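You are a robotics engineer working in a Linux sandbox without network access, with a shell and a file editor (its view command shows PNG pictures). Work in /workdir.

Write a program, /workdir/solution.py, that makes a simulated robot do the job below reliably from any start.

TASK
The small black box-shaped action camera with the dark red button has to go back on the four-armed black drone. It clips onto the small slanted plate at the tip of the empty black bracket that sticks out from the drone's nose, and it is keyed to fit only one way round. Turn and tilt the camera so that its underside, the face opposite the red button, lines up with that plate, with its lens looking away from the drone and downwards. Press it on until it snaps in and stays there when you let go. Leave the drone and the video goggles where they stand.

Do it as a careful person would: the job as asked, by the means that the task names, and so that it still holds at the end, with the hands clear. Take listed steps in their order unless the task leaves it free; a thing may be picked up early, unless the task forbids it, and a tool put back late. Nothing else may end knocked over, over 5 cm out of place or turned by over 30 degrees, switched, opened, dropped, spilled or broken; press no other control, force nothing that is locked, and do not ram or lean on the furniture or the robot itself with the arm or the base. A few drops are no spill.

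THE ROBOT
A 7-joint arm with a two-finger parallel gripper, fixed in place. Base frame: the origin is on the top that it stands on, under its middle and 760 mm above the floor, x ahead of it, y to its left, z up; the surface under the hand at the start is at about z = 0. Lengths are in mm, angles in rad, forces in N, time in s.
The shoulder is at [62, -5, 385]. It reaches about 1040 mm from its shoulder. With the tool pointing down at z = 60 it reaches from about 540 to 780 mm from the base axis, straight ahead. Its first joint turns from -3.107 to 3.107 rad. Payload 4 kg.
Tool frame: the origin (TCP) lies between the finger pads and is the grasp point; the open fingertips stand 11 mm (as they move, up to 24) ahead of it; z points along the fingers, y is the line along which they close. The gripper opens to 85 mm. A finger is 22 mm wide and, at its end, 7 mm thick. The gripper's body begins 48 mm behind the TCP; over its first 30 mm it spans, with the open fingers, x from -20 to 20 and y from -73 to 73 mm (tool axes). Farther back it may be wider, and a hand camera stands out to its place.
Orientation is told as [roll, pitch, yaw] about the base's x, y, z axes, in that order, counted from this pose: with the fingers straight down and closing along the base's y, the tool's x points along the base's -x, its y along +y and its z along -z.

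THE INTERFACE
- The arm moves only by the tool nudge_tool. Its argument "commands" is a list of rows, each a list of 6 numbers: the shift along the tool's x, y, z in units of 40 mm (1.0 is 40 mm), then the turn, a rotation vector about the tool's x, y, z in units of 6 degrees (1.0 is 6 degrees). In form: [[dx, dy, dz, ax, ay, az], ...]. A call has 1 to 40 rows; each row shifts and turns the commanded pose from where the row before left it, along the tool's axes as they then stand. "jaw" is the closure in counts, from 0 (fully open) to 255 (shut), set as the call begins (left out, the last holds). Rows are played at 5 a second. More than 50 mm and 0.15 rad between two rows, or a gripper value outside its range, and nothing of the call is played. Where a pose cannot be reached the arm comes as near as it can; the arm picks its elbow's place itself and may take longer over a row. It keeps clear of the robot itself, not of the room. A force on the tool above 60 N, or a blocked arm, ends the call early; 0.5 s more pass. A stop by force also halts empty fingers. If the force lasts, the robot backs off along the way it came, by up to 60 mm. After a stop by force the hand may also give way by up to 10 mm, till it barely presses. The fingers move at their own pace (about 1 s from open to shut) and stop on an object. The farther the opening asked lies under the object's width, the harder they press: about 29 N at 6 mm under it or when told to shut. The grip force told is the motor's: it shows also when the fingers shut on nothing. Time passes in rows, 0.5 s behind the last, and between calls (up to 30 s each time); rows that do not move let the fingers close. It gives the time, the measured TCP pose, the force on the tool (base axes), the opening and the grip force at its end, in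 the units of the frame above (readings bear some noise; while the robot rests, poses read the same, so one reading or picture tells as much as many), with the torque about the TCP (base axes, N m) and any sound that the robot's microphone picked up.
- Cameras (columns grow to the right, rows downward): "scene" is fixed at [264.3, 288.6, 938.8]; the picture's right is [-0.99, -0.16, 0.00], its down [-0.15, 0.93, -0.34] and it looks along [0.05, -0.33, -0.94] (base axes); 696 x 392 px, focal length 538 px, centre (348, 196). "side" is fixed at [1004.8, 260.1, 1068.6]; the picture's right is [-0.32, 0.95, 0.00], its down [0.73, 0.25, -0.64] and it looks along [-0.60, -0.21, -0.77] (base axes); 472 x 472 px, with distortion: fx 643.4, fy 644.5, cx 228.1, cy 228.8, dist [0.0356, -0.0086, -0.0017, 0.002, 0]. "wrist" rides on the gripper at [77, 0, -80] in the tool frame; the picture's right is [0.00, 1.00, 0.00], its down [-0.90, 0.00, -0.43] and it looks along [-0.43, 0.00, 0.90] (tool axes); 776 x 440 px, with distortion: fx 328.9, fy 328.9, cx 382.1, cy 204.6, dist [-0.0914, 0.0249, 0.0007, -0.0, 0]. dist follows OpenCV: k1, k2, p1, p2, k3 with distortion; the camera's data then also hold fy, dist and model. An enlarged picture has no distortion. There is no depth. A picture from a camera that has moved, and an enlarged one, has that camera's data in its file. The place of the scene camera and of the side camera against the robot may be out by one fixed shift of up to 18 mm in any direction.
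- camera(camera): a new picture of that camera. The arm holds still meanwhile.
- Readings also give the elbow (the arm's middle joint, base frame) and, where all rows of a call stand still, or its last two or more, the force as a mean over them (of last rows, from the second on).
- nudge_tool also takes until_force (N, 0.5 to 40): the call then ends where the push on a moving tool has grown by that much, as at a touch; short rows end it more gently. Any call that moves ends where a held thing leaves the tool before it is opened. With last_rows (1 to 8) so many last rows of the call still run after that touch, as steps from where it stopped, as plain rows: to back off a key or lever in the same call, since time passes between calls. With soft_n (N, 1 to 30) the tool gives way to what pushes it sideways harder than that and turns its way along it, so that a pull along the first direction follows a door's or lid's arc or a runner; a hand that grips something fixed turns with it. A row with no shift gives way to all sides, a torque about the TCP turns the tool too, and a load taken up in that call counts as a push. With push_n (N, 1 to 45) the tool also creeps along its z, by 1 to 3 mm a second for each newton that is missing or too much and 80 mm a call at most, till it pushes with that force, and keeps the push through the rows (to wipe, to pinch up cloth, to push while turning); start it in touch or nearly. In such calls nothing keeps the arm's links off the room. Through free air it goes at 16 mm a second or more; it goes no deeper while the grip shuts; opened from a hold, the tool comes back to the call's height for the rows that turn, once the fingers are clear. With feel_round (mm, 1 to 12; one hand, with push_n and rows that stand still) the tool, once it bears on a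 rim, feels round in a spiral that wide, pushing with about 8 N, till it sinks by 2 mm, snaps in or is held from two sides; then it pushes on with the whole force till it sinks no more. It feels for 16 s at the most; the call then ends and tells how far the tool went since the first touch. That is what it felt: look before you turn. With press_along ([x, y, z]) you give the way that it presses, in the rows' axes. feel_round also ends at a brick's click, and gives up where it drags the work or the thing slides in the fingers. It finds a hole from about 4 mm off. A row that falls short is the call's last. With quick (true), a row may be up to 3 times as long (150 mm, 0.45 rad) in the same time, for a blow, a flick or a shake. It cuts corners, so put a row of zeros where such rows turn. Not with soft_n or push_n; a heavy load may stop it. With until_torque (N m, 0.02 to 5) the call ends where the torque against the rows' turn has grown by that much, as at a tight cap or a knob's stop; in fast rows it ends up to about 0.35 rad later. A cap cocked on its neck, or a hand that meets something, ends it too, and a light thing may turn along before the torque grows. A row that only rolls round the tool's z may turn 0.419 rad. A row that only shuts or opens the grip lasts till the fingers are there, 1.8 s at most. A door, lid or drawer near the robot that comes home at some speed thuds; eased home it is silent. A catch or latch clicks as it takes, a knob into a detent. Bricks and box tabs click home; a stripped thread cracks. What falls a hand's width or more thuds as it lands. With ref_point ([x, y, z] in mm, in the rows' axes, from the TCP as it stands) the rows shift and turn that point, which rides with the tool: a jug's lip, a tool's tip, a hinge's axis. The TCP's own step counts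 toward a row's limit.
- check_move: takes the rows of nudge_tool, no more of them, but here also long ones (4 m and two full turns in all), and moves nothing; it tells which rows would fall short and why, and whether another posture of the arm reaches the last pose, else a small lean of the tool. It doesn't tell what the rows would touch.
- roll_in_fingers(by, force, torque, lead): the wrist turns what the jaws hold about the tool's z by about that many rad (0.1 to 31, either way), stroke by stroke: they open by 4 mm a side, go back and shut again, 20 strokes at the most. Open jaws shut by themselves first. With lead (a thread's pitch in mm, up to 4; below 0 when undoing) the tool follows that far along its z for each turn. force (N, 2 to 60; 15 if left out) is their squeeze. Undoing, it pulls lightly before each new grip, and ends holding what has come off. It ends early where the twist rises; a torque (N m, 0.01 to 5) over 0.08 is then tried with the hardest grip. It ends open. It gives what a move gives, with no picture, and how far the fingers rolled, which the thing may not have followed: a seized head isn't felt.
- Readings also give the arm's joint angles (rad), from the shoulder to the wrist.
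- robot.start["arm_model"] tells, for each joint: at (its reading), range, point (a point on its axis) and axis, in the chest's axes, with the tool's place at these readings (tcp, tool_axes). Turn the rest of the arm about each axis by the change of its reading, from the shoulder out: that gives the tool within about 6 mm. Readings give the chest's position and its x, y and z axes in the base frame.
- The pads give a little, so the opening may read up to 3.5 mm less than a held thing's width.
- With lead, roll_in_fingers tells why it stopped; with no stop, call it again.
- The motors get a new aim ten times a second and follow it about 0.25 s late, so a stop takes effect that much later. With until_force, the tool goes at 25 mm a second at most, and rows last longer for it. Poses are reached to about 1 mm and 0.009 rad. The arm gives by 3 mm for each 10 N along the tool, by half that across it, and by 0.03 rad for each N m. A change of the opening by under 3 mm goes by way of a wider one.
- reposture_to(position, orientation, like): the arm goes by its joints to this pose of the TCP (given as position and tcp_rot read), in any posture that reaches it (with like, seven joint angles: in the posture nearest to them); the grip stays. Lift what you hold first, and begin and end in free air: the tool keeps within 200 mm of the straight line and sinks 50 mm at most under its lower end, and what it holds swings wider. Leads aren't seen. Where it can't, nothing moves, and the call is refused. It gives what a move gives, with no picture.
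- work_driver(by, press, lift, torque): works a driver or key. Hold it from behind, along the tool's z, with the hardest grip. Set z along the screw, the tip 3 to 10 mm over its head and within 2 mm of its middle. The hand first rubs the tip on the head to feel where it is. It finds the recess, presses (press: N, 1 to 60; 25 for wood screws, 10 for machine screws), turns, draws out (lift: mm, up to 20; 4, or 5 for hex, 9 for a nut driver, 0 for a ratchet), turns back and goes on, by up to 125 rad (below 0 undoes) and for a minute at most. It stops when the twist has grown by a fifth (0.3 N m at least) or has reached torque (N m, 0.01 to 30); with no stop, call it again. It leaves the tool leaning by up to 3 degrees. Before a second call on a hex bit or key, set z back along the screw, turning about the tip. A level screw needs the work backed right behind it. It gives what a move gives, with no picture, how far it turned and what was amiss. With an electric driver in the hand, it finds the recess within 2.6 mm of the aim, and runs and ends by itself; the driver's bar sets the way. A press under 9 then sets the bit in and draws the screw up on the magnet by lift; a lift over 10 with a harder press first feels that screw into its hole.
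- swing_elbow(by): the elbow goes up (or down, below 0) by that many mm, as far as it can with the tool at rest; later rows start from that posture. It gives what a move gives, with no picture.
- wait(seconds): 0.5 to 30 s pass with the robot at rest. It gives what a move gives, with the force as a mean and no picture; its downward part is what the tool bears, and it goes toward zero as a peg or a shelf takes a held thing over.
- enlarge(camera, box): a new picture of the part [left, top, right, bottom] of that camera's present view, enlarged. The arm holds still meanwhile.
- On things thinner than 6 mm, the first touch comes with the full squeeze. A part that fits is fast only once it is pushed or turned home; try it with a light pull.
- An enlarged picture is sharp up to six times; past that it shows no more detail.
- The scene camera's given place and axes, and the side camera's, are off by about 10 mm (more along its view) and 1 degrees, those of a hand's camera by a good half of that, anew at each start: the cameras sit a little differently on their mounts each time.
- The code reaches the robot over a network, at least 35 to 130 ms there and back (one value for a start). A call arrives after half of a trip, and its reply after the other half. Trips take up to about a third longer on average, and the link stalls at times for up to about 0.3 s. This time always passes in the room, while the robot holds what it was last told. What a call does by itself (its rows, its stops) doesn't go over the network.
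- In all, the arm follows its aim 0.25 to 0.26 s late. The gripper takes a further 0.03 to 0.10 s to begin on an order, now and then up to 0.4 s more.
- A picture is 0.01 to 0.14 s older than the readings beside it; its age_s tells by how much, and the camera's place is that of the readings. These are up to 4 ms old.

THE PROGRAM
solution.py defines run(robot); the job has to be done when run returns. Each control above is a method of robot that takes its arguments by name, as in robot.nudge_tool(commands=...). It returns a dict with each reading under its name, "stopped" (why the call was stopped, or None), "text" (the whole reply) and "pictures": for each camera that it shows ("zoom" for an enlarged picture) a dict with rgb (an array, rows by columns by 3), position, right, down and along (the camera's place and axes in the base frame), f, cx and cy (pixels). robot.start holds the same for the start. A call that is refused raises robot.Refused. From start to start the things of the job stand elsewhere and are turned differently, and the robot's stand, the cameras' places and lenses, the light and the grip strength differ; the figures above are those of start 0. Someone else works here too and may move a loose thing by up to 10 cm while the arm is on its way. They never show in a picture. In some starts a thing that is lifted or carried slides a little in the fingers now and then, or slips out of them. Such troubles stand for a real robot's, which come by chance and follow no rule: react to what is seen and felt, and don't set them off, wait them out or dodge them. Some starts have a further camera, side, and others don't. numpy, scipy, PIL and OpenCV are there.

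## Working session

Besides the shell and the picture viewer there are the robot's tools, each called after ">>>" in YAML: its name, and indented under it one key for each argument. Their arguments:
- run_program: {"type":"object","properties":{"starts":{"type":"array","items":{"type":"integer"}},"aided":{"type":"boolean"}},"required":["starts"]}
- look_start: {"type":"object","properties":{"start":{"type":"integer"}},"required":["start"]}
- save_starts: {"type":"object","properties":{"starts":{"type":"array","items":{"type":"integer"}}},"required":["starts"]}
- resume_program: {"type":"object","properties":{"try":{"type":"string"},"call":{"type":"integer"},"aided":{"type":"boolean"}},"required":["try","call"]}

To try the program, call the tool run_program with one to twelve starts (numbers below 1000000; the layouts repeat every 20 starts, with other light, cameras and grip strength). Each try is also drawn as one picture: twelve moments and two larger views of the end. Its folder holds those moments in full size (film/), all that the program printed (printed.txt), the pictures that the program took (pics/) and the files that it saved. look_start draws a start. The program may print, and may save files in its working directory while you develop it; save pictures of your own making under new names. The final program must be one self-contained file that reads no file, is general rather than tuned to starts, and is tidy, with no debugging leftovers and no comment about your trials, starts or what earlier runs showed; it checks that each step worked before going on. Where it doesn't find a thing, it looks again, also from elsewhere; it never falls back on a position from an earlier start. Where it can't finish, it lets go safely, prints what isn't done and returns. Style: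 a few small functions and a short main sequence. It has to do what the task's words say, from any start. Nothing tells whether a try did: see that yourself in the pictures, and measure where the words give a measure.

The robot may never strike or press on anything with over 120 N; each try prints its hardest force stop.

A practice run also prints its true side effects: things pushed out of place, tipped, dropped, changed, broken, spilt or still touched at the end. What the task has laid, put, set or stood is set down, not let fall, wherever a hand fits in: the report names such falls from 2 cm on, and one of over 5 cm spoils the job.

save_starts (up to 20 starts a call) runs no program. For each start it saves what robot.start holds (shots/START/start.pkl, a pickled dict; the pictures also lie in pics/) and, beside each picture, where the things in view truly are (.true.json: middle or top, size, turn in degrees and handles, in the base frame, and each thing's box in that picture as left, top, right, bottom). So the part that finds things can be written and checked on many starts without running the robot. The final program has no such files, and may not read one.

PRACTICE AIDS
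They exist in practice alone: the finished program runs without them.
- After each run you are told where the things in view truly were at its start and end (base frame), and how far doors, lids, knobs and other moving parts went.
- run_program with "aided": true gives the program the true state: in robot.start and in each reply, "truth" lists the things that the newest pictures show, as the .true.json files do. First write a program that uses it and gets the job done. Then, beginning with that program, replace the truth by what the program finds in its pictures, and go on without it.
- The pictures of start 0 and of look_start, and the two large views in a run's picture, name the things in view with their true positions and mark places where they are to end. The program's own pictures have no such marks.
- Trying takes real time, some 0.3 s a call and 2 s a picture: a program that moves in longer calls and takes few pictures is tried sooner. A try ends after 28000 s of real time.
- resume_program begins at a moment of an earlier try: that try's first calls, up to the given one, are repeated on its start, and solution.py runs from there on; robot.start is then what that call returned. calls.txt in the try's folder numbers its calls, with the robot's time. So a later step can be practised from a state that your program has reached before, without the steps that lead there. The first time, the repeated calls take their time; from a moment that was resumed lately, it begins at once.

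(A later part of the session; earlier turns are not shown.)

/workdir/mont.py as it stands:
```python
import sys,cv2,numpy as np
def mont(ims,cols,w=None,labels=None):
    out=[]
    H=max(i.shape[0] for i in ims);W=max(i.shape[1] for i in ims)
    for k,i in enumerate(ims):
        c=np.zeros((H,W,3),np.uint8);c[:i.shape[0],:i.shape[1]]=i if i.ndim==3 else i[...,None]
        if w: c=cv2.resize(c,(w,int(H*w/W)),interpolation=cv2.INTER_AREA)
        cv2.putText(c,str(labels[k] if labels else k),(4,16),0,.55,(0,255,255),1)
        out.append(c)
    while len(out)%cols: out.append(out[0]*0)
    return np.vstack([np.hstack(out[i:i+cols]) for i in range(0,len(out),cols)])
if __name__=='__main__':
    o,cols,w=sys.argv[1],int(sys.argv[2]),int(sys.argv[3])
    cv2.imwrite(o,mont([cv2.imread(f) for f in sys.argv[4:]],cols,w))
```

View /workdir/view/scenes.png

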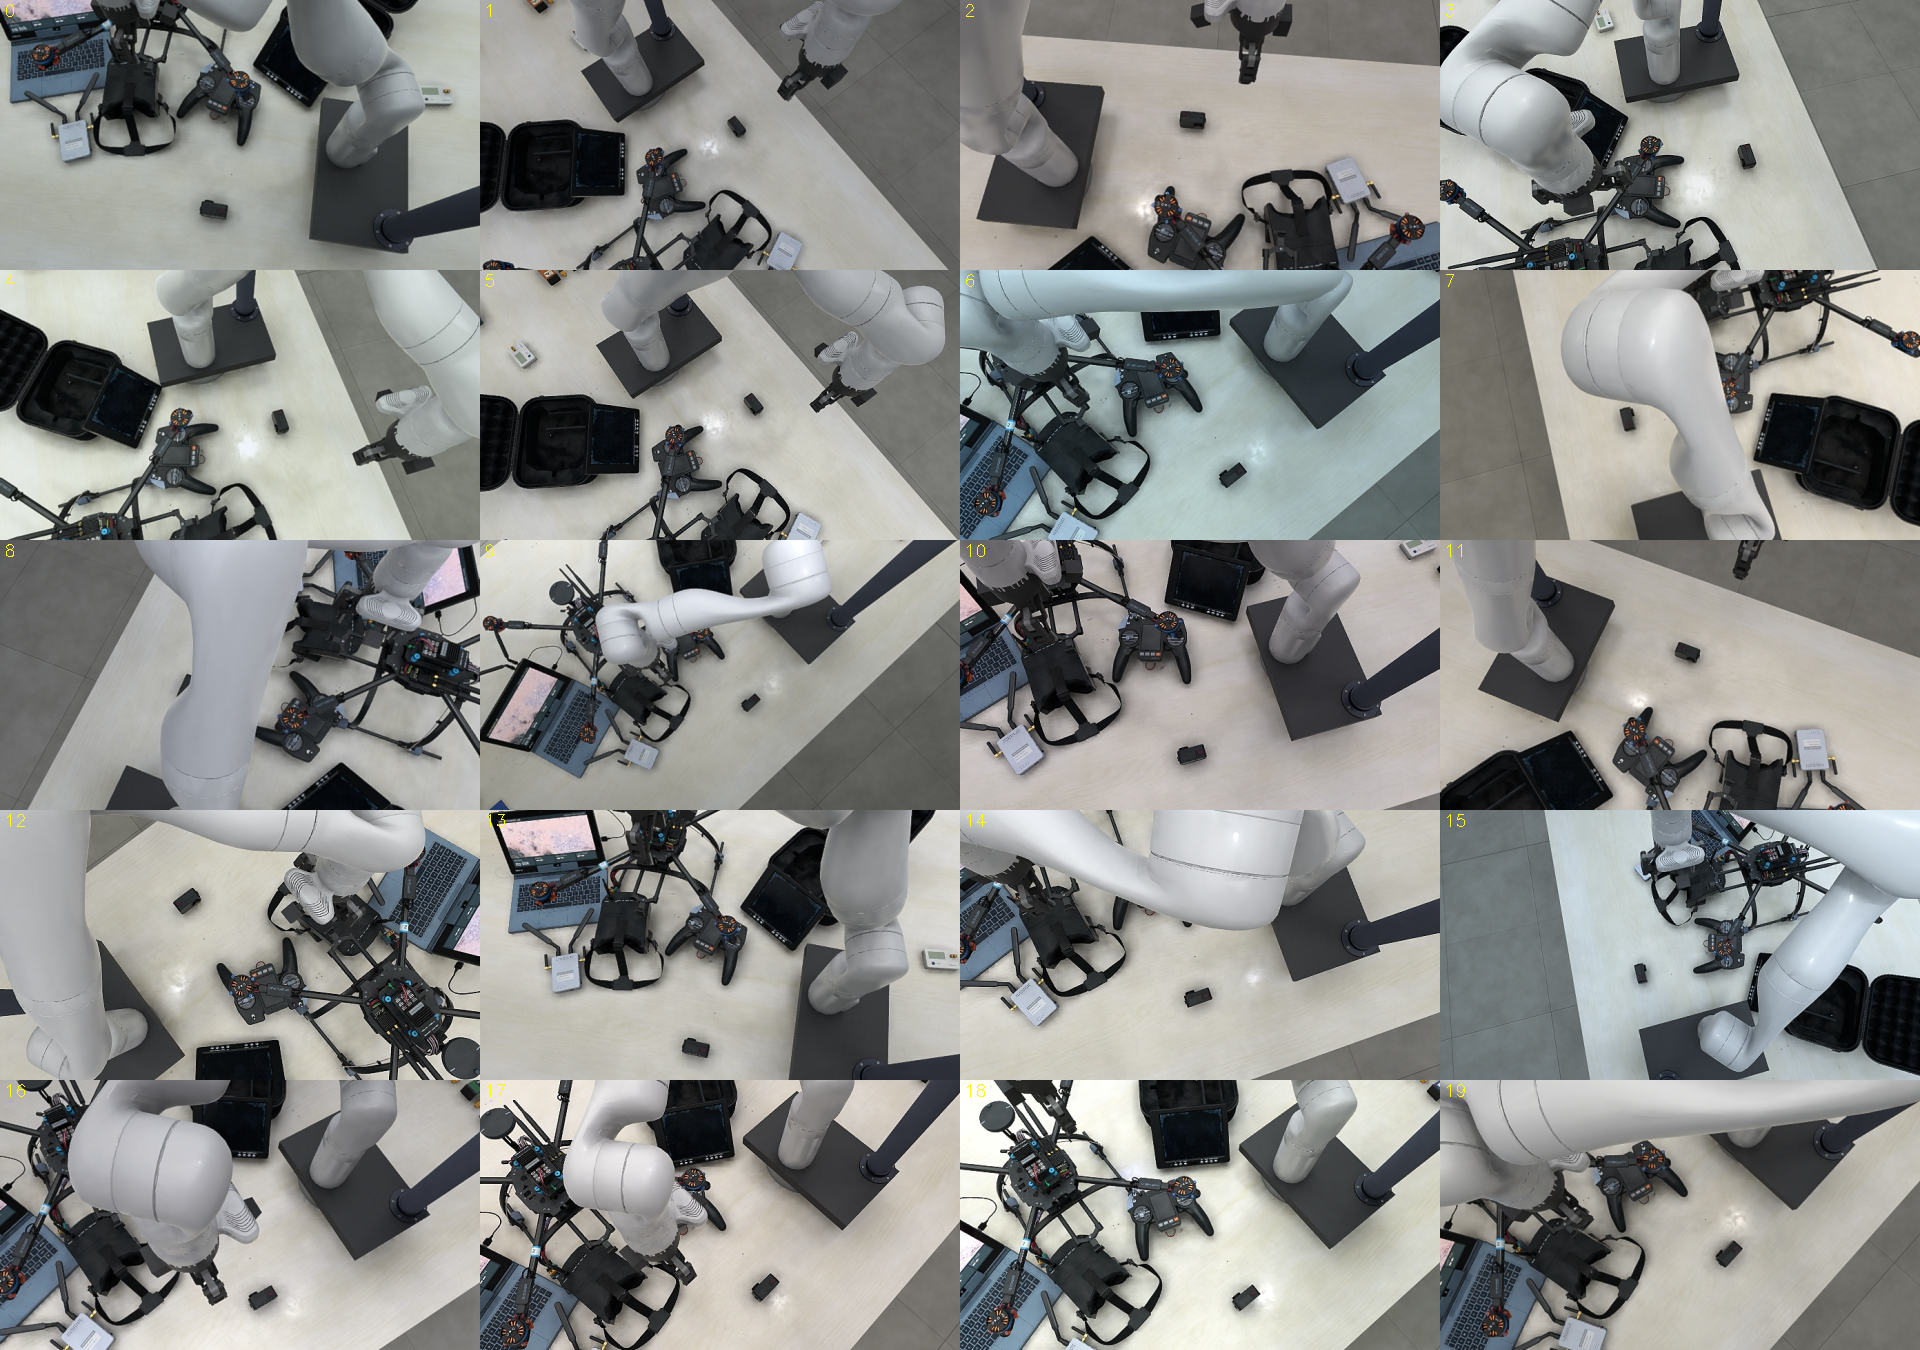

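View /workdir/view/wrists.png

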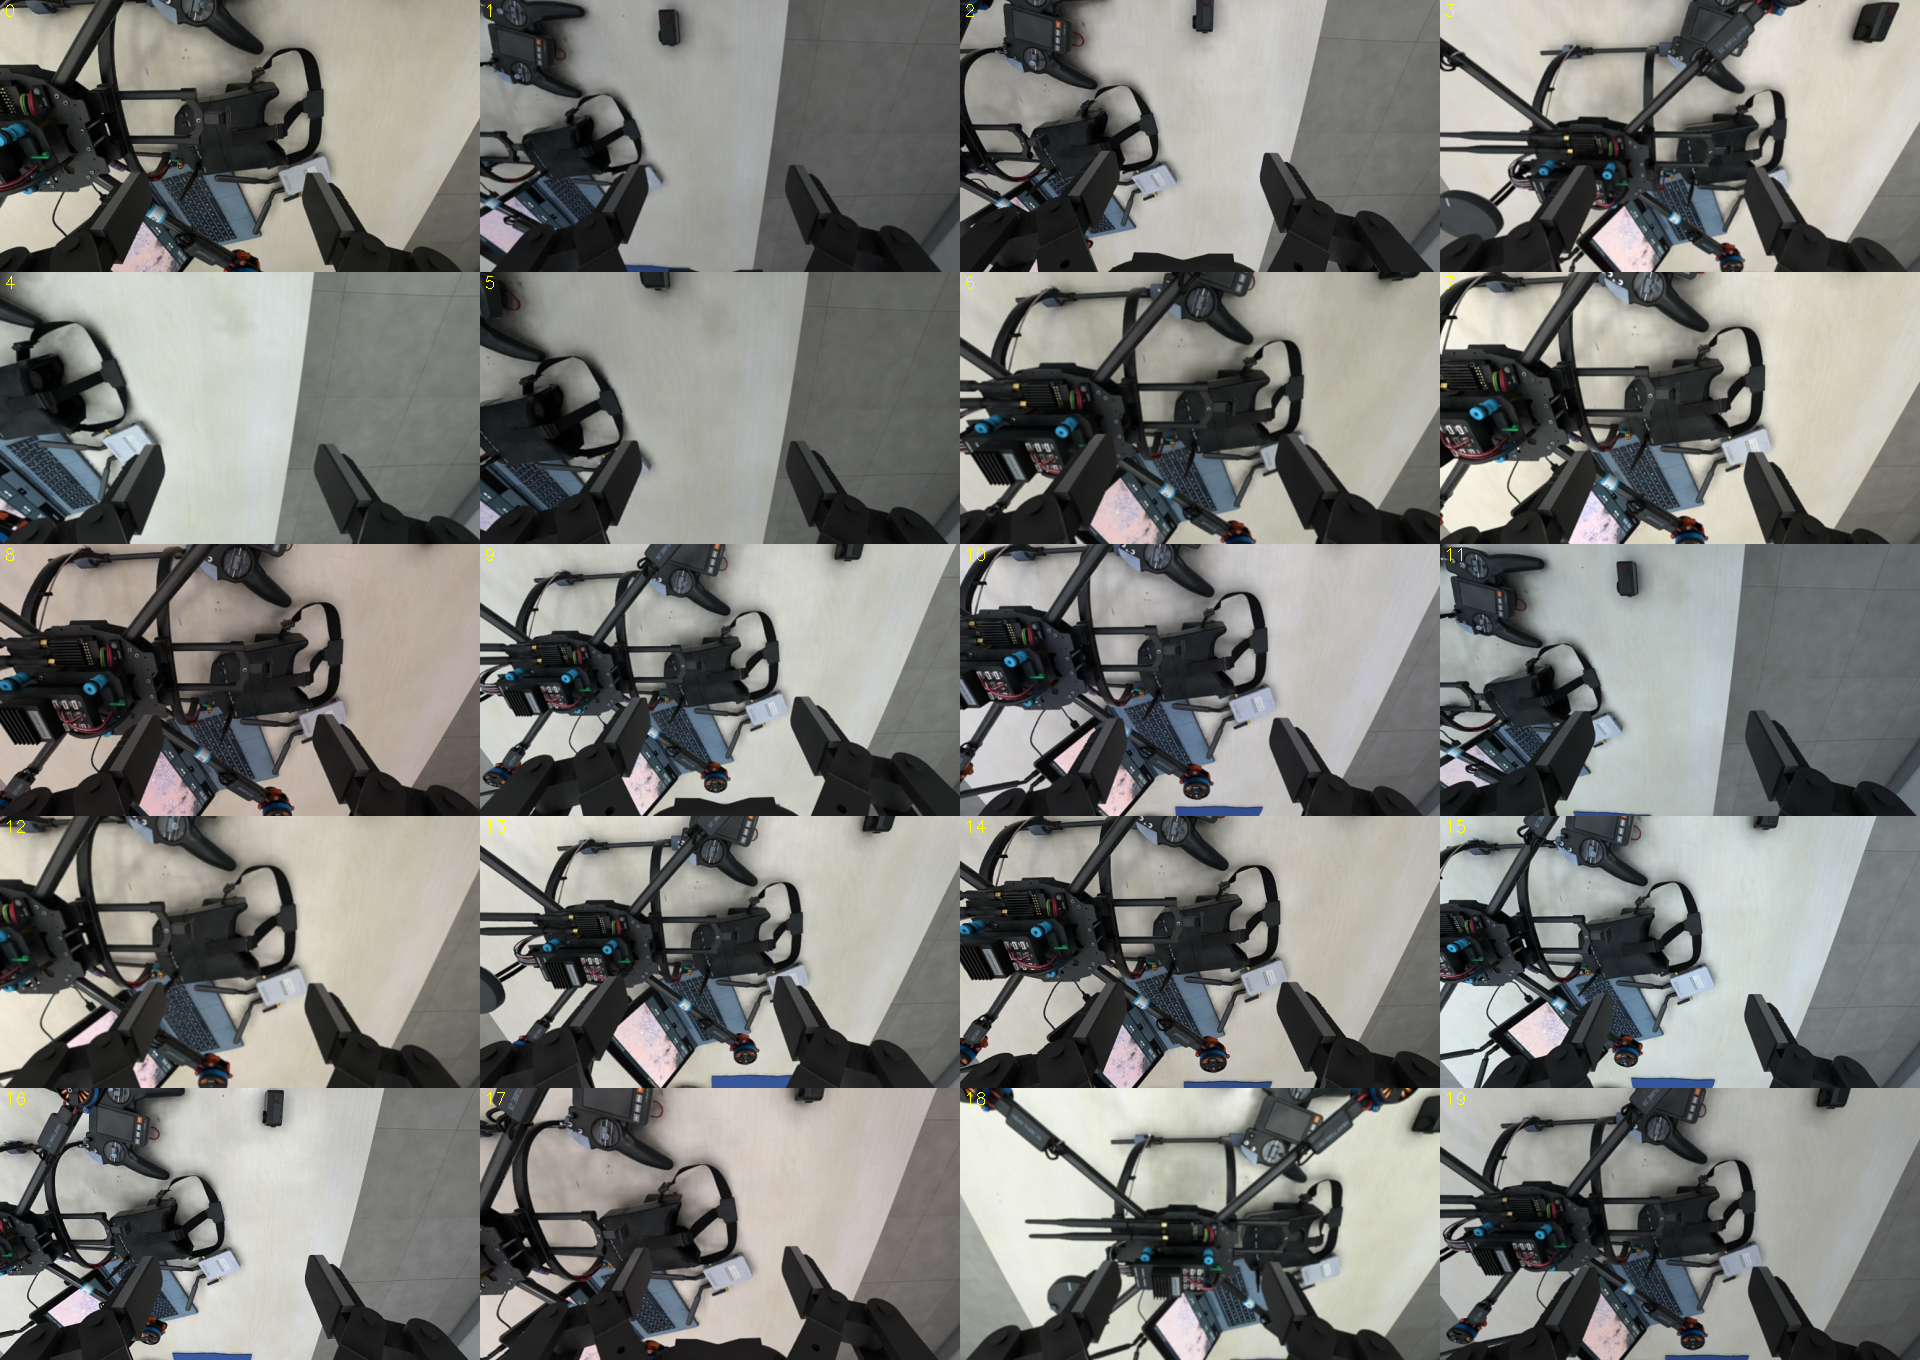

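```bash
cd /workdir; cat > lib.py <<'E'
import numpy as np, pickle, cv2
from scipy.spatial.transform import Rotation as Rot
DOWN=np.diag([-1.,1,-1])
def unit(v): v=np.asarray(v,float); return v/np.linalg.norm(v)
def rpy(r,p,y): return Rot.from_euler('xyz',[r,p,y],degrees=True).as_matrix()@DOWN
def pose(r): return np.array(r['position'],float), Rot.from_euler('xyz',r['tcp_rot']).as_matrix()@DOWN
def rows(p0,R0,p1,R1,step=40,turn=0.14):
    rv=Rot.from_matrix(R0.T@R1).as_rotvec()
    n=max(1,int(np.ceil(max(np.linalg.norm(p1-p0)/step,np.linalg.norm(rv)/turn))))
    out=[];R=R0
    for i in range(n):
        out.append([*(R.T@(p1-p0)/n/40),*(np.degrees(rv)/n/6)])
        R=R@Rot.from_rotvec(rv/n).as_matrix()
    return [[float(x) for x in r] for r in out]
class Arm:
    def __init__(s,robot):
        s.r=robot; s.last=robot.start; s.log=[]; s.p,s.R=pose(s.last)
    def go(s,p,R,step=40,turn=.14,**kw):
        p=np.array(p,float)
        rs=rows(*pose(s.last),p,R,step,turn)
        for i in range(0,len(rs),40):
            s.last=s.r.nudge_tool(commands=rs[i:i+40],**kw)
        q,Q=pose(s.last)
        print('go',p.round(1),'err',(q-p).round(1),np.degrees(Rot.from_matrix(Q@R.T).as_rotvec()).round(2),s.last['stopped'],s.last['joint angles'],s.last['wrist_force'],list(s.last.get('pictures',{})))
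        return s.last
    def pic(s,cam='wrist'):
        r=s.r.camera(camera=cam); s.log.append((r,s.last)); return r
    def zoom(s,box,cam='wrist'):
        r=s.r.enlarge(camera=cam,box=box); s.log.append((r,s.last)); return r
    def save(s,name='log.pkl'):
        pickle.dump(s.log,open(name,'wb'))
def look_pose(target,R,d,off=(0,0,0)):
    along=R@np.array([-.43,0,.903])
    return np.array(target)-d*along-R@np.array([77,0,-80.])+np.array(off)
E
cat > body.py <<'E'
def run(robot):
    a=Arm(robot)
    print(robot.start.keys())
    r=a.go([430,200,300],rpy(0,0,0))
    print(r['text']); print(r.keys())
    C=[350,175,23]
    for (ro,pi,ya,d) in [(0,0,0,200),(0,0,90,200),(0,-30,90,200),(0,0,-90,200),(0,-30,-90,200),(0,-20,0,200)]:
        R=rpy(ro,pi,ya)
        a.go(look_pose(C,R,d),R)
        r=a.pic()
        z=a.zoom([282,130,482,280])
    print(r['text']); print(r.keys())
    print(z['text']); print({k:v for k,v in z['pictures']['zoom'].items() if k!='rgb'},z['pictures']['zoom']['rgb'].shape)
    a.go([450,100,300],rpy(0,0,0))
    M=[557,-110,145]
    for (ro,pi,ya,d) in [(0,0,0,230),(0,-25,0,230),(-30,0,0,220),(0,0,-90,220),(0,-25,-90,200),(0,-45,-90,200),(0,-45,-45,200)]:
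        R=rpy(ro,pi,ya)
        a.go(look_pose(M,R,d),R)
        r=a.pic()
        z=a.zoom([302,145,462,265])
    a.save()
E
cat lib.py body.py > solution.py
python3 - <<'E'
from lib import *
for T,L in (([350,175,23],[(0,0,0,200),(0,0,90,200),(0,-30,90,200),(0,0,-90,200),(0,-30,-90,200),(0,-20,0,200)]),([557,-110,145],[(0,0,0,230),(0,-25,0,230),(-30,0,0,220),(0,0,-90,220),(0,-25,-90,200),(0,-45,-90,200),(0,-45,-45,200)])):
  for ro,pi,ya,d in L:
    R=rpy(ro,pi,ya);p=look_pose(T,R,d);print(ro,pi,ya,p.round(),R[:,2].round(2),'cam',(p+R@[77,0,-80]).round())
E
```

```text
0 0 0 [341. 175. 124.] [ 0.  0. -1.] cam [264. 175. 204.]
0 0 90 [350. 166. 124.] [ 0.  0. -1.] cam [350.  89. 204.]
0 -30 90 [350. 117. 106.] [ 0.    0.5  -0.87] cam [350.  10. 136.]
0 0 -90 [350. 184. 124.] [ 0.  0. -1.] cam [350. 261. 204.]
0 -30 -90 [350. 233. 106.] [ 0.   -0.5  -0.87] cam [350. 340. 136.]
0 -20 0 [307. 175. 114.] [ 0.34  0.   -0.94] cam [207. 175. 163.]
0 0 0 [ 535. -110.  273.] [ 0.  0. -1.] cam [ 458. -110.  353.]
0 -25 0 [ 483. -110.  251.] [ 0.42  0.   -0.91] cam [ 380. -110.  291.]
-30 0 0 [539. -51. 248.] [ 0.   -0.5  -0.87] cam [462. -11. 317.]
0 0 -90 [557. -92. 264.] [ 0.  0. -1.] cam [557. -15. 344.]
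0 -25 -90 [557. -59. 232.] [ 0.   -0.42 -0.91] cam [557.  44. 272.]
0 -45 -90 [557. -33. 210.] [ 0.   -0.71 -0.71] cam [557.  79. 212.]
0 -45 -45 [502. -55. 210.] [ 0.5  -0.5  -0.71] cam [424.  23. 212.]
```

```bash
cd /workdir; cat > lib.py <<'E'
import numpy as np, pickle, cv2
from scipy.spatial.transform import Rotation as Rot
DOWN=np.diag([-1.,1,-1])
def unit(v): v=np.asarray(v,float); return v/np.linalg.norm(v)
def rpy(r,p,y): return Rot.from_euler('xyz',[r,p,y],degrees=True).as_matrix()@DOWN
def pose(r): return np.array(r['position'],float), Rot.from_euler('xyz',r['tcp_rot']).as_matrix()@DOWN
def rotv(v): return Rot.from_rotvec(v).as_matrix()
def rows(p0,R0,p1,R1,step=40,turn=0.14,j7=0):
    ax=np.cross(R0[:,2],R1[:,2]); s=np.linalg.norm(ax)
    swing=ax/s*np.arctan2(s,R0[:,2]@R1[:,2]) if s>1e-9 else np.zeros(3)
    T=(rotv(swing)@R0).T@R1
    tw=np.arctan2(T[1,0],T[0,0])
    daz=np.arctan2(p1[1],p1[0])-np.arctan2(p0[1],p0[0])
    if abs(tw)>0.5: tw=min((tw,tw-2*np.pi,tw+2*np.pi),key=lambda t:abs(j7-t-daz))
    n=max(1,int(np.ceil(max(np.linalg.norm(p1-p0)/step,np.hypot(np.linalg.norm(swing),tw)/turn))))
    out=[];R=R0
    for i in range(1,n+1):
        Q=rotv(swing*i/n)@R0@rotv([0,0,tw*i/n])
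        out.append([*(R.T@(p1-p0)/n/40),*(Rot.from_matrix(R.T@Q).as_rotvec(degrees=True)/6)])
        R=Q
    return [[float(x) for x in r] for r in out]
class Arm:
    def __init__(s,robot):
        s.r=robot; s.last=robot.start; s.log=[]; s.p,s.R=pose(s.last)
    def go(s,p,R,step=40,turn=.14,**kw):
        p=np.array(p,float)
        rs=rows(*pose(s.last),p,R,step,turn,s.last['joint angles'][6])
        for i in range(0,len(rs),40):
            s.last=s.r.nudge_tool(commands=rs[i:i+40],**kw)
        q,Q=pose(s.last)
        print('go',p.round(1),'err',(q-p).round(1),np.degrees(Rot.from_matrix(Q@R.T).as_rotvec()).round(2),s.last['stopped'],s.last['joint angles'],s.last['wrist_force'],list(s.last.get('pictures',{})))
        return s.last
    def pic(s,cam='wrist'):
        r=s.r.camera(camera=cam); s.log.append((r,s.last)); return r
    def zoom(s,box,cam='wrist'):
        r=s.r.enlarge(camera=cam,box=box); s.log.append((r,s.last)); return r
    def save(s,name='log.pkl'):
        pickle.dump(s.log,open(name,'wb'))
def look_pose(target,R,d,off=(0,0,0)):
    along=R@np.array([-.43,0,.903])
    return np.array(target)-d*along-R@np.array([77,0,-80.])+np.array(off)
E
cat > body.py <<'E'
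def run(robot):
    a=Arm(robot)
    print(robot.start.keys())
    r=a.go([430,200,300],rpy(0,0,-90))
    print(r['text']); print(r.keys())
    C=[350,175,23]
    for (ro,pi,ya,d) in [(0,0,-90,200),(0,-30,-90,200),(0,-20,180,200),(0,25,90,200),(0,0,90,200),(0,-30,90,200)]:
        R=rpy(ro,pi,ya)
        a.go(look_pose(C,R,d),R)
        r=a.pic()
        z=a.zoom([282,130,482,280])
    print(r['text']); print(r.keys())
    print(z['text']); print({k:v for k,v in z['pictures']['zoom'].items() if k!='rgb'},z['pictures']['zoom']['rgb'].shape)
    a.go([450,100,330],rpy(0,0,180))
    M=[557,-110,145]
    for (ro,pi,ya,d) in [(0,0,180,230),(0,0,-90,220),(0,-25,-90,200),(0,-45,-90,200),(0,-45,-45,200),(0,-45,-135,200),(0,-60,-90,200)]:
        R=rpy(ro,pi,ya)
        a.go(look_pose(M,R,d),R)
        r=a.pic()
        z=a.zoom([302,145,462,265])
    a.save()
E
cat lib.py body.py > solution.py
```

```text
(no output)
```

>>> run_program:
  starts: [1]
  aided: true

```text
start 1: the program ran to its end; ended at 39 s after 41 calls; force stops 0; side effects: none; picture: runs/003_start1/film.png
truly, at the start (base frame, mm): camera tilt mount middle [557.0, -110.0, 145.0], turned to -0.0 degrees (shut 0.0, open 45.0); camera record button middle [330.0, 180.0, 46.0], slid to -0.0 (shut 0.0, open 1.0); camera power button middle [384.0, 180.0, 24.0], slid to -0.0 (shut 0.0, open 1.0); action camera middle [350.0, 175.0, 23.0], turned 0.0 degrees; front right motor middle [327.0, -87.0, 210.0], turned to -0.0 degrees (shut 0.0, open 360.0)
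truly, at the end (base frame, mm): camera tilt mount middle [557.0, -110.0, 145.0], turned to -0.0 degrees (shut 0.0, open 45.0); goggles top strap middle [602.0, -3.0, 41.0]; second goggles side strap middle [511.0, 3.0, 17.0]; video goggles middle [615.0, -107.0, 43.0], turned -170.0 degrees; goggles band down button middle [595.0, -178.0, 83.0], slid to -0.0 (shut 0.0, open 1.0); goggles channel down button middle [580.0, -181.0, 83.0], slid to -0.0 (shut 0.0, open 1.0); goggles head pad middle [590.0, 47.0, 4.0], turned -170.0 degrees; goggles antenna middle [671.0, -168.0, 125.0], turned -170.0 degrees; first goggles side strap middle [674.0, 34.0, 18.0]; transmitter calibrate button middle [407.0, -94.0, 57.0], slid to -0.0 (shut 0.0, open 1.0); throttle stick middle [430.0, -142.0, 68.0], turned to -25.0 degrees (shut -25.0, open 25.0); goggles search button middle [683.0, -160.0, 83.0], slid to -0.0 (shut 0.0, open 1.0); transmitter beeper button middle [394.0, -90.0, 57.0], slid to -0.0 (shut 0.0, open 1.0); yaw gimbal middle [427.0, -151.0, 52.0], turned to 0.0 degrees (shut 0.0, open 25.0); transmitter bind button middle [380.0, -86.0, 57.0], slid to -0.0 (shut 0.0, open 1.0); second receiver stub antenna middle [721.0, -12.0, 12.0], turned to -0.0 degrees (shut 0.0, open 90.0)
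truly, parts that move: camera tilt mount turns from 0 (shut) to 45 (open) degrees: -0 at the start, -0 to -0 on the way, -0 at the end; camera record button slides from 0 (shut) to 1 (open) mm: -0 at the start, -0 to -0 on the way, -0 at the end; camera power button slides from 0 (shut) to 1 (open) mm: -0 at the start, -0 to -0 on the way, -0 at the end; front right motor turns from 0 (shut) to 360 (open) degrees: -0 at the start, -0 to -0 on the way, -0 at the end; transmitter power button slides from 0 (shut) to 1 (open) mm: -0 at the start, -0 to -0 on the way, -0 at the end; transmitter bind button slides from 0 (shut) to 1 (open) mm: -0 at the start, -0 to -0 on the way, -0 at the end; transmitter beeper button slides from 0 (shut) to 1 (open) mm: -0 at the start, -0 to -0 on the way, -0 at the end; transmitter calibrate button slides from 0 (shut) to 1 (open) mm: -0 at the start, -0 to -0 on the way, -0 at the end
ition', 'tcp_rot', 'wrist_force', 'wrist_torque', 'grip_width', 'grip_force', 'joint angles', 'elbow', "joints allow a turn about the tool's z of", 'chest position', 'chest axes', 'truth', 'pictures'])
go [350.  184.  123.6] err [0.  2.4 2.8] [0.29 0.17 0.1 ] None [0.546, 0.602, -0.023, 2.194, 0.021, 0.346, 0.988] [-0.1, -0.4, -0.3] []
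go [350.  233.1 105.6] err [ 0.7 -1.3 -2.3] [ 0.09 -0.15 -0.16] None [1.107, 0.913, 0.286, 1.74, 0.124, 0.923, 0.59] [1.1, 0.5, 0.4] []
go [392.9 175.  114.5] err [-1.1 -0.5 -0.5] [-0.27  0.11 -0.22] None [0.644, 0.846, 0.412, 1.784, -0.499, 0.974, 0.056] [-0.2, 0.0, -0.2] []
go [350.  209.4 118. ] err [-0.8 -0.2  0. ] [ 0.19 -0.1   0.35] None [1.515, 1.089, 1.082, 1.895, -0.681, 0.991, -1.703] [1.1, 0.2, -0.4] []
go [350.  166.  123.6] err [ 1.1 -0.2  1.3] [ 0.11 -0.   -0.27] None [1.079, 0.721, 0.798, 2.248, -1.011, 0.592, -1.075] [0.5, -1.2, 0.0] []
go [350.  116.9 105.6] err [-0.3 -1.5 -1. ] [-0.21  0.2   0.41] None [0.014, 0.773, 0.201, 2.375, -1.452, 0.66, 0.021] [-0.8, 0.5, 0.0] []
taken
dict_keys(['stopped', 'text', 'taken', 'truth', 'pictures'])
2.91 times; it has an f, cx and cy of its own
{'position': array([350.1,   8.5, 135.2]), 'right': array([-1.    , -0.006 ,  0.0021]), 'down': array([-0.0016,  0.5686,  0.8227]), 'along': array([-0.0062,  0.8226, -0.5686]), 'f': 957.9, 'cx': 388.1, 'cy': 220.0, 'age_s': 0.089} (443, 776, 3)
go [450. 100. 330.] err [-0.9 -0.5  0.9] [-0.23 -0.29 -0.21] None [0.52, 0.3, 0.351, 1.772, -0.11, 1.087, -0.136] [0.1, 1.1, -0.2] []
go [ 578.9 -110.   272.7] err [ 3.   0.8 -3.5] [0.29 0.11 0.03] None [0.01, 0.661, 0.384, 1.401, -0.262, 1.131, 0.414] [0.8, -0.4, 0.1] []
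go [557.  -92.4 263.7] err [-3.4  0.8  1.9] [0.  0.  0.1] None [-0.192, 0.585, -0.009, 1.524, 0.005, 1.035, 1.756] [-1.0, 0.8, -0.2] []
go [557.  -59.3 232.4] err [ 2.1 -0.8  0.4] [ 0.02  0.1  -0.46] None [0.271, 0.677, 0.215, 1.592, 0.367, 0.965, 1.243] [-0.8, 0.7, 0.4] []
go [557.  -32.5 209.8] err [-0.4  0.9 -2.5] [ 0.02 -0.16  0.38] None [0.569, 0.876, 0.356, 1.559, 0.548, 1.066, 0.925] [0.0, -0.4, 0.9] []
go [502.2 -55.2 209.8] err [-1.4 -0.8  1.2] [ 0.05  0.22 -0.21] None [1.182, 1.086, 1.388, 2.353, 1.297, -0.396, 0.686] [0.3, 0.1, 0.2] []
go [611.8 -55.2 209.8] err [1.  0.6 0.4] [-0.38 -0.25  0.11] None [0.374, 1.475, 1.504, 0.504, 2.367, -2.051, -2.033] [0.0, -0.5, 0.3] []
go [557.  -18.4 187.5] err [ 1.   1.1 -0.2] [ 0.41  0.14 -0.14] None [1.082, 1.63, 1.566, 1.457, 2.525, -1.248, -1.384] [-0.3, -0.8, -0.6] []
```

```bash
cd /workdir; ls runs/003_start1 runs/003_start1/pics; head -30 runs/003_start1/printed.txt; cat runs/003_start1/calls.txt | cut -c1-200 | head -50
```

```text
runs/003_start1:
calls.txt
film
film.png
log.pkl
pics
printed.txt
solution.py

runs/003_start1/pics:
000_scene.json
000_scene.png
000_side.json
000_side.png
000_wrist.json
000_wrist.png
003_wrist.json
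003_wrist.png
004_zoom.json
004_zoom.png
007_wrist.json
007_wrist.png
008_zoom.json
008_zoom.png
010_wrist.json
010_wrist.png
011_zoom.json
011_zoom.png
014_wrist.json
014_wrist.png
015_zoom.json
015_zoom.png
017_wrist.json
017_wrist.png
018_zoom.json
018_zoom.png
020_wrist.json
020_wrist.png
021_zoom.json
021_zoom.png
025_wrist.json
025_wrist.png
026_zoom.json
026_zoom.png
029_wrist.json
029_wrist.png
030_zoom.json
030_zoom.png
032_wrist.json
032_wrist.png
033_zoom.json
033_zoom.png
035_wrist.json
035_wrist.png
036_zoom.json
036_zoom.png
039_wrist.json
039_wrist.png
040_zoom.json
040_zoom.png
042_wrist.json
042_wrist.png
043_zoom.json
043_zoom.png
046_wrist.json
046_wrist.png
047_zoom.json
047_zoom.png
dict_keys(['stopped', 'text', 'time', 'position', 'tcp_rot', 'wrist_force', 'wrist_torque', 'grip_width', 'grip_force', 'joint angles', 'elbow', 'chest position', 'chest axes', 'truth', 'pictures', 'arm_model'])
go [430. 200. 300.] err [-0.3  0.2 -0.8] [-0.29 -0.11  0.05] None [0.471, 0.377, -0.033, 1.754, 0.019, 1.011, 1.058] [0.6, -1.1, 0.1] []
time: 3.0
position: [429.7, 200.2, 299.2]
tcp_rot: [0.002, -0.005, -1.57]
wrist_force: [0.6, -1.1, 0.1]
wrist_torque: [-0.06, 0.03, -0.02]
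grip_width: 85.3
grip_force: 0.1
joint angles: [0.471, 0.377, -0.033, 1.754, 0.019, 1.011, 1.058]
elbow: [199.0, 67.4, 775.2]
joints allow a turn about the tool's z of: [5.236, -3.142]
chest position: [-0.0, 0.0, 384.9]
chest axes: [[1.0, 0.0, 0.0], [0.0, 1.0, 0.0], [0.0, 0.0, 1.0]]
dict_keys(['stopped', 'text', 'time', 'position', 'tcp_rot', 'wrist_force', 'wrist_torque', 'grip_width', 'grip_force', 'joint angles', 'elbow', "joints allow a turn about the tool's z of", 'chest position', 'chest axes', 'truth', 'pictures'])
go [350.  184.  123.6] err [0.  2.4 2.8] [0.29 0.17 0.1 ] None [0.546, 0.602, -0.023, 2.194, 0.021, 0.346, 0.988] [-0.1, -0.4, -0.3] []
go [350.  233.1 105.6] err [ 0.7 -1.3 -2.3] [ 0.09 -0.15 -0.16] None [1.107, 0.913, 0.286, 1.74, 0.124, 0.923, 0.59] [1.1, 0.5, 0.4] []
go [392.9 175.  114.5] err [-1.1 -0.5 -0.5] [-0.27  0.11 -0.22] None [0.644, 0.846, 0.412, 1.784, -0.499, 0.974, 0.056] [-0.2, 0.0, -0.2] []
go [350.  209.4 118. ] err [-0.8 -0.2  0. ] [ 0.19 -0.1   0.35] None [1.515, 1.089, 1.082, 1.895, -0.681, 0.991, -1.703] [1.1, 0.2, -0.4] []
go [350.  166.  123.6] err [ 1.1 -0.2  1.3] [ 0.11 -0.   -0.27] None [1.079, 0.721, 0.798, 2.248, -1.011, 0.592, -1.075] [0.5, -1.2, 0.0] []
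go [350.  116.9 105.6] err [-0.3 -1.5 -1. ] [-0.21  0.2   0.41] None [0.014, 0.773, 0.201, 2.375, -1.452, 0.66, 0.021] [-0.8, 0.5, 0.0] []
taken
dict_keys(['stopped', 'text', 'taken', 'truth', 'pictures'])
2.91 times; it has an f, cx and cy of its own
{'position': array([350.1,   8.5, 135.2]), 'right': array([-1.    , -0.006 ,  0.0021]), 'down': array([-0.0016,  0.5686,  0.8227]), 'along': array([-0.0062,  0.8226, -0.5686]), 'f': 957.9, 'cx': 388.1, 'cy': 220.0, 'age_s': 0.089} (443, 776, 3)
go [450. 100. 330.] err [-0.9 -0.5  0.9] [-0.23 -0.29 -0.21] None [0.52, 0.3, 0.351, 1.772, -0.11, 1.087, -0.136] [0.1, 1.1, -0.2] []
go [ 578.9 -110.   272.7] err [ 3.   0.8 -3.5] [0.29 0.11 0.03] None [0.01, 0.661, 0.384, 1.401, -0.262, 1.131, 0.414] [0.8, -0.4, 0.1] []
go [557.  -92.4 263.7] err [-3.4  0.8  1.9] [0.  0.  0.1] None [-0.192, 0.585, -0.009, 1.524, 0.005, 1.035, 1.756] [-1.0, 0.8, -0.2] []
go [557.  -59.3 232.4] err [ 2.1 -0.8  0.4] [ 0.02  0.1  -0.46] None [0.271, 0.677, 0.215, 1.592, 0.367, 0.965, 1.243] [-0.8, 0.7, 0.4] []
go [557.  -32.5 209.8] err [-0.4  0.9 -2.5] [ 0.02 -0.16  0.38] None [0.569, 0.876, 0.356, 1.559, 0.548, 1.066, 0.925] [0.0, -0.4, 0.9] []
1 3.0 s nudge_tool
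2 4.7 s nudge_tool
3 4.8 s camera
4 5.0 s enlarge
5 6.4 s nudge_tool
6 6.5 s camera
7 6.7 s enlarge
8 9.8 s nudge_tool
9 9.9 s camera
10 10.0 s enlarge
11 13.3 s nudge_tool
12 13.4 s camera
13 13.6 s enlarge
14 15.2 s nudge_tool
15 15.3 s camera
16 15.4 s enlarge
17 17.3 s nudge_tool
18 17.4 s camera
19 17.6 s enlarge
20 20.8 s nudge_tool
21 23.0 s nudge_tool
22 23.2 s camera
23 23.3 s enlarge
24 26.4 s nudge_tool
25 26.5 s camera
26 26.7 s enlarge
27 28.2 s nudge_tool
28 28.3 s camera
29 28.4 s enlarge
30 29.7 s nudge_tool
31 29.8 s camera
32 30.0 s enlarge
33 32.4 s nudge_tool
34 32.5 s camera
35 32.6 s enlarge
36 36.7 s nudge_tool
37 36.8 s camera
38 36.9 s enlarge
39 38.8 s nudge_tool
40 39.0 s camera
41 39.1 s enlarge
```

View /workdir/runs/003_start1/film.png

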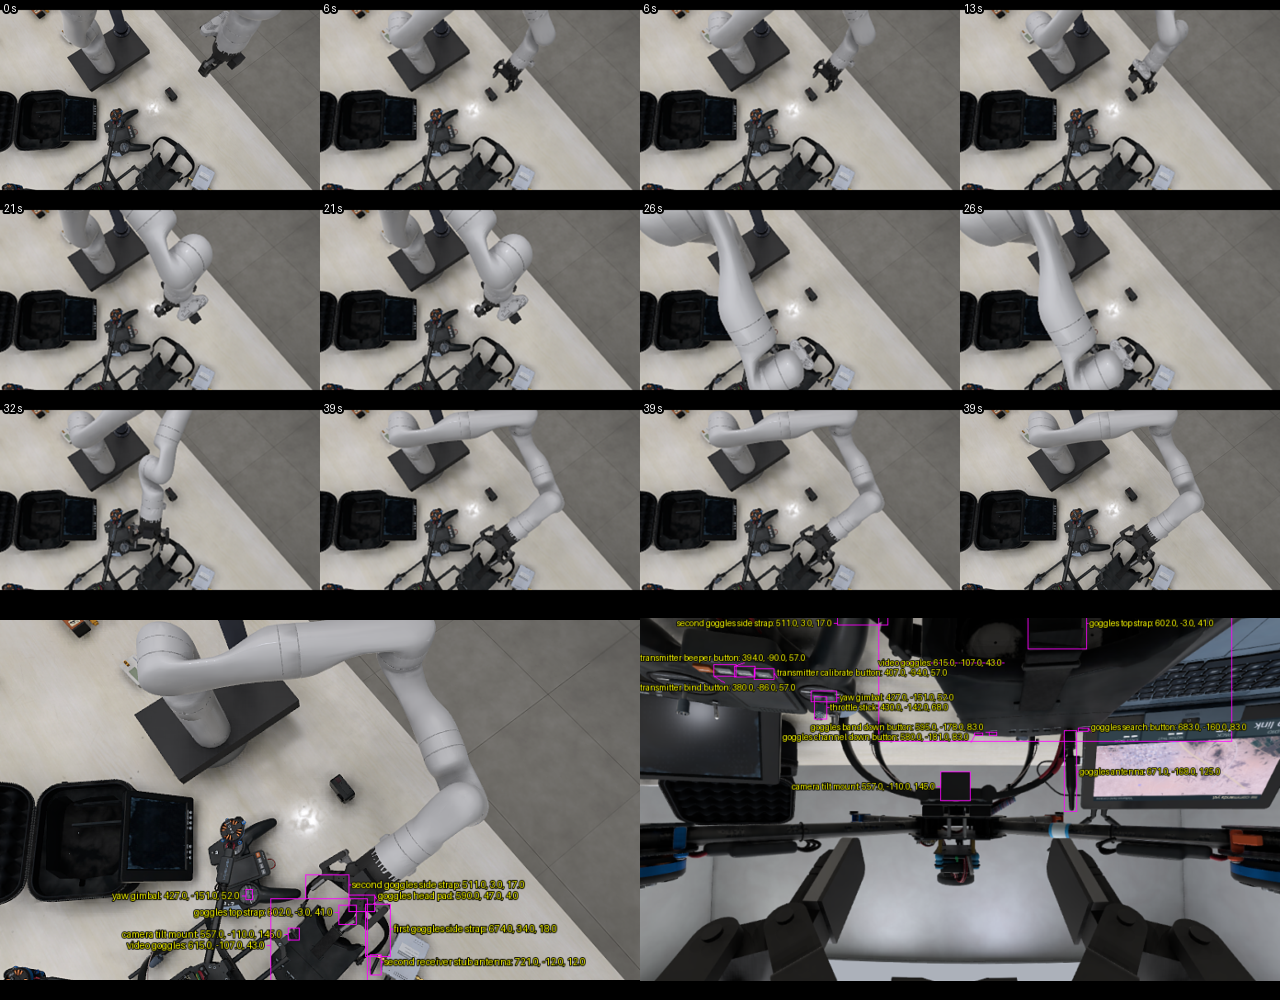

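```bash
cd /workdir; P=runs/003_start1/pics; python3 mont.py view/a.png 2 776 $P/004_zoom.png $P/008_zoom.png $P/011_zoom.png $P/015_zoom.png $P/018_zoom.png $P/021_zoom.png;  python3 mont.py view/b.png 3 620 $P/026_zoom.png $P/030_zoom.png $P/033_zoom.png $P/036_zoom.png $P/040_zoom.png $P/043_zoom.png $P/047_zoom.png; python3 mont.py view/c.png 2 776 $P/025_wrist.png $P/029_wrist.png $P/032_wrist.png $P/035_wrist.png $P/039_wrist.png $P/042_wrist.png $P/046_wrist.png
```

```text
(no output)
```

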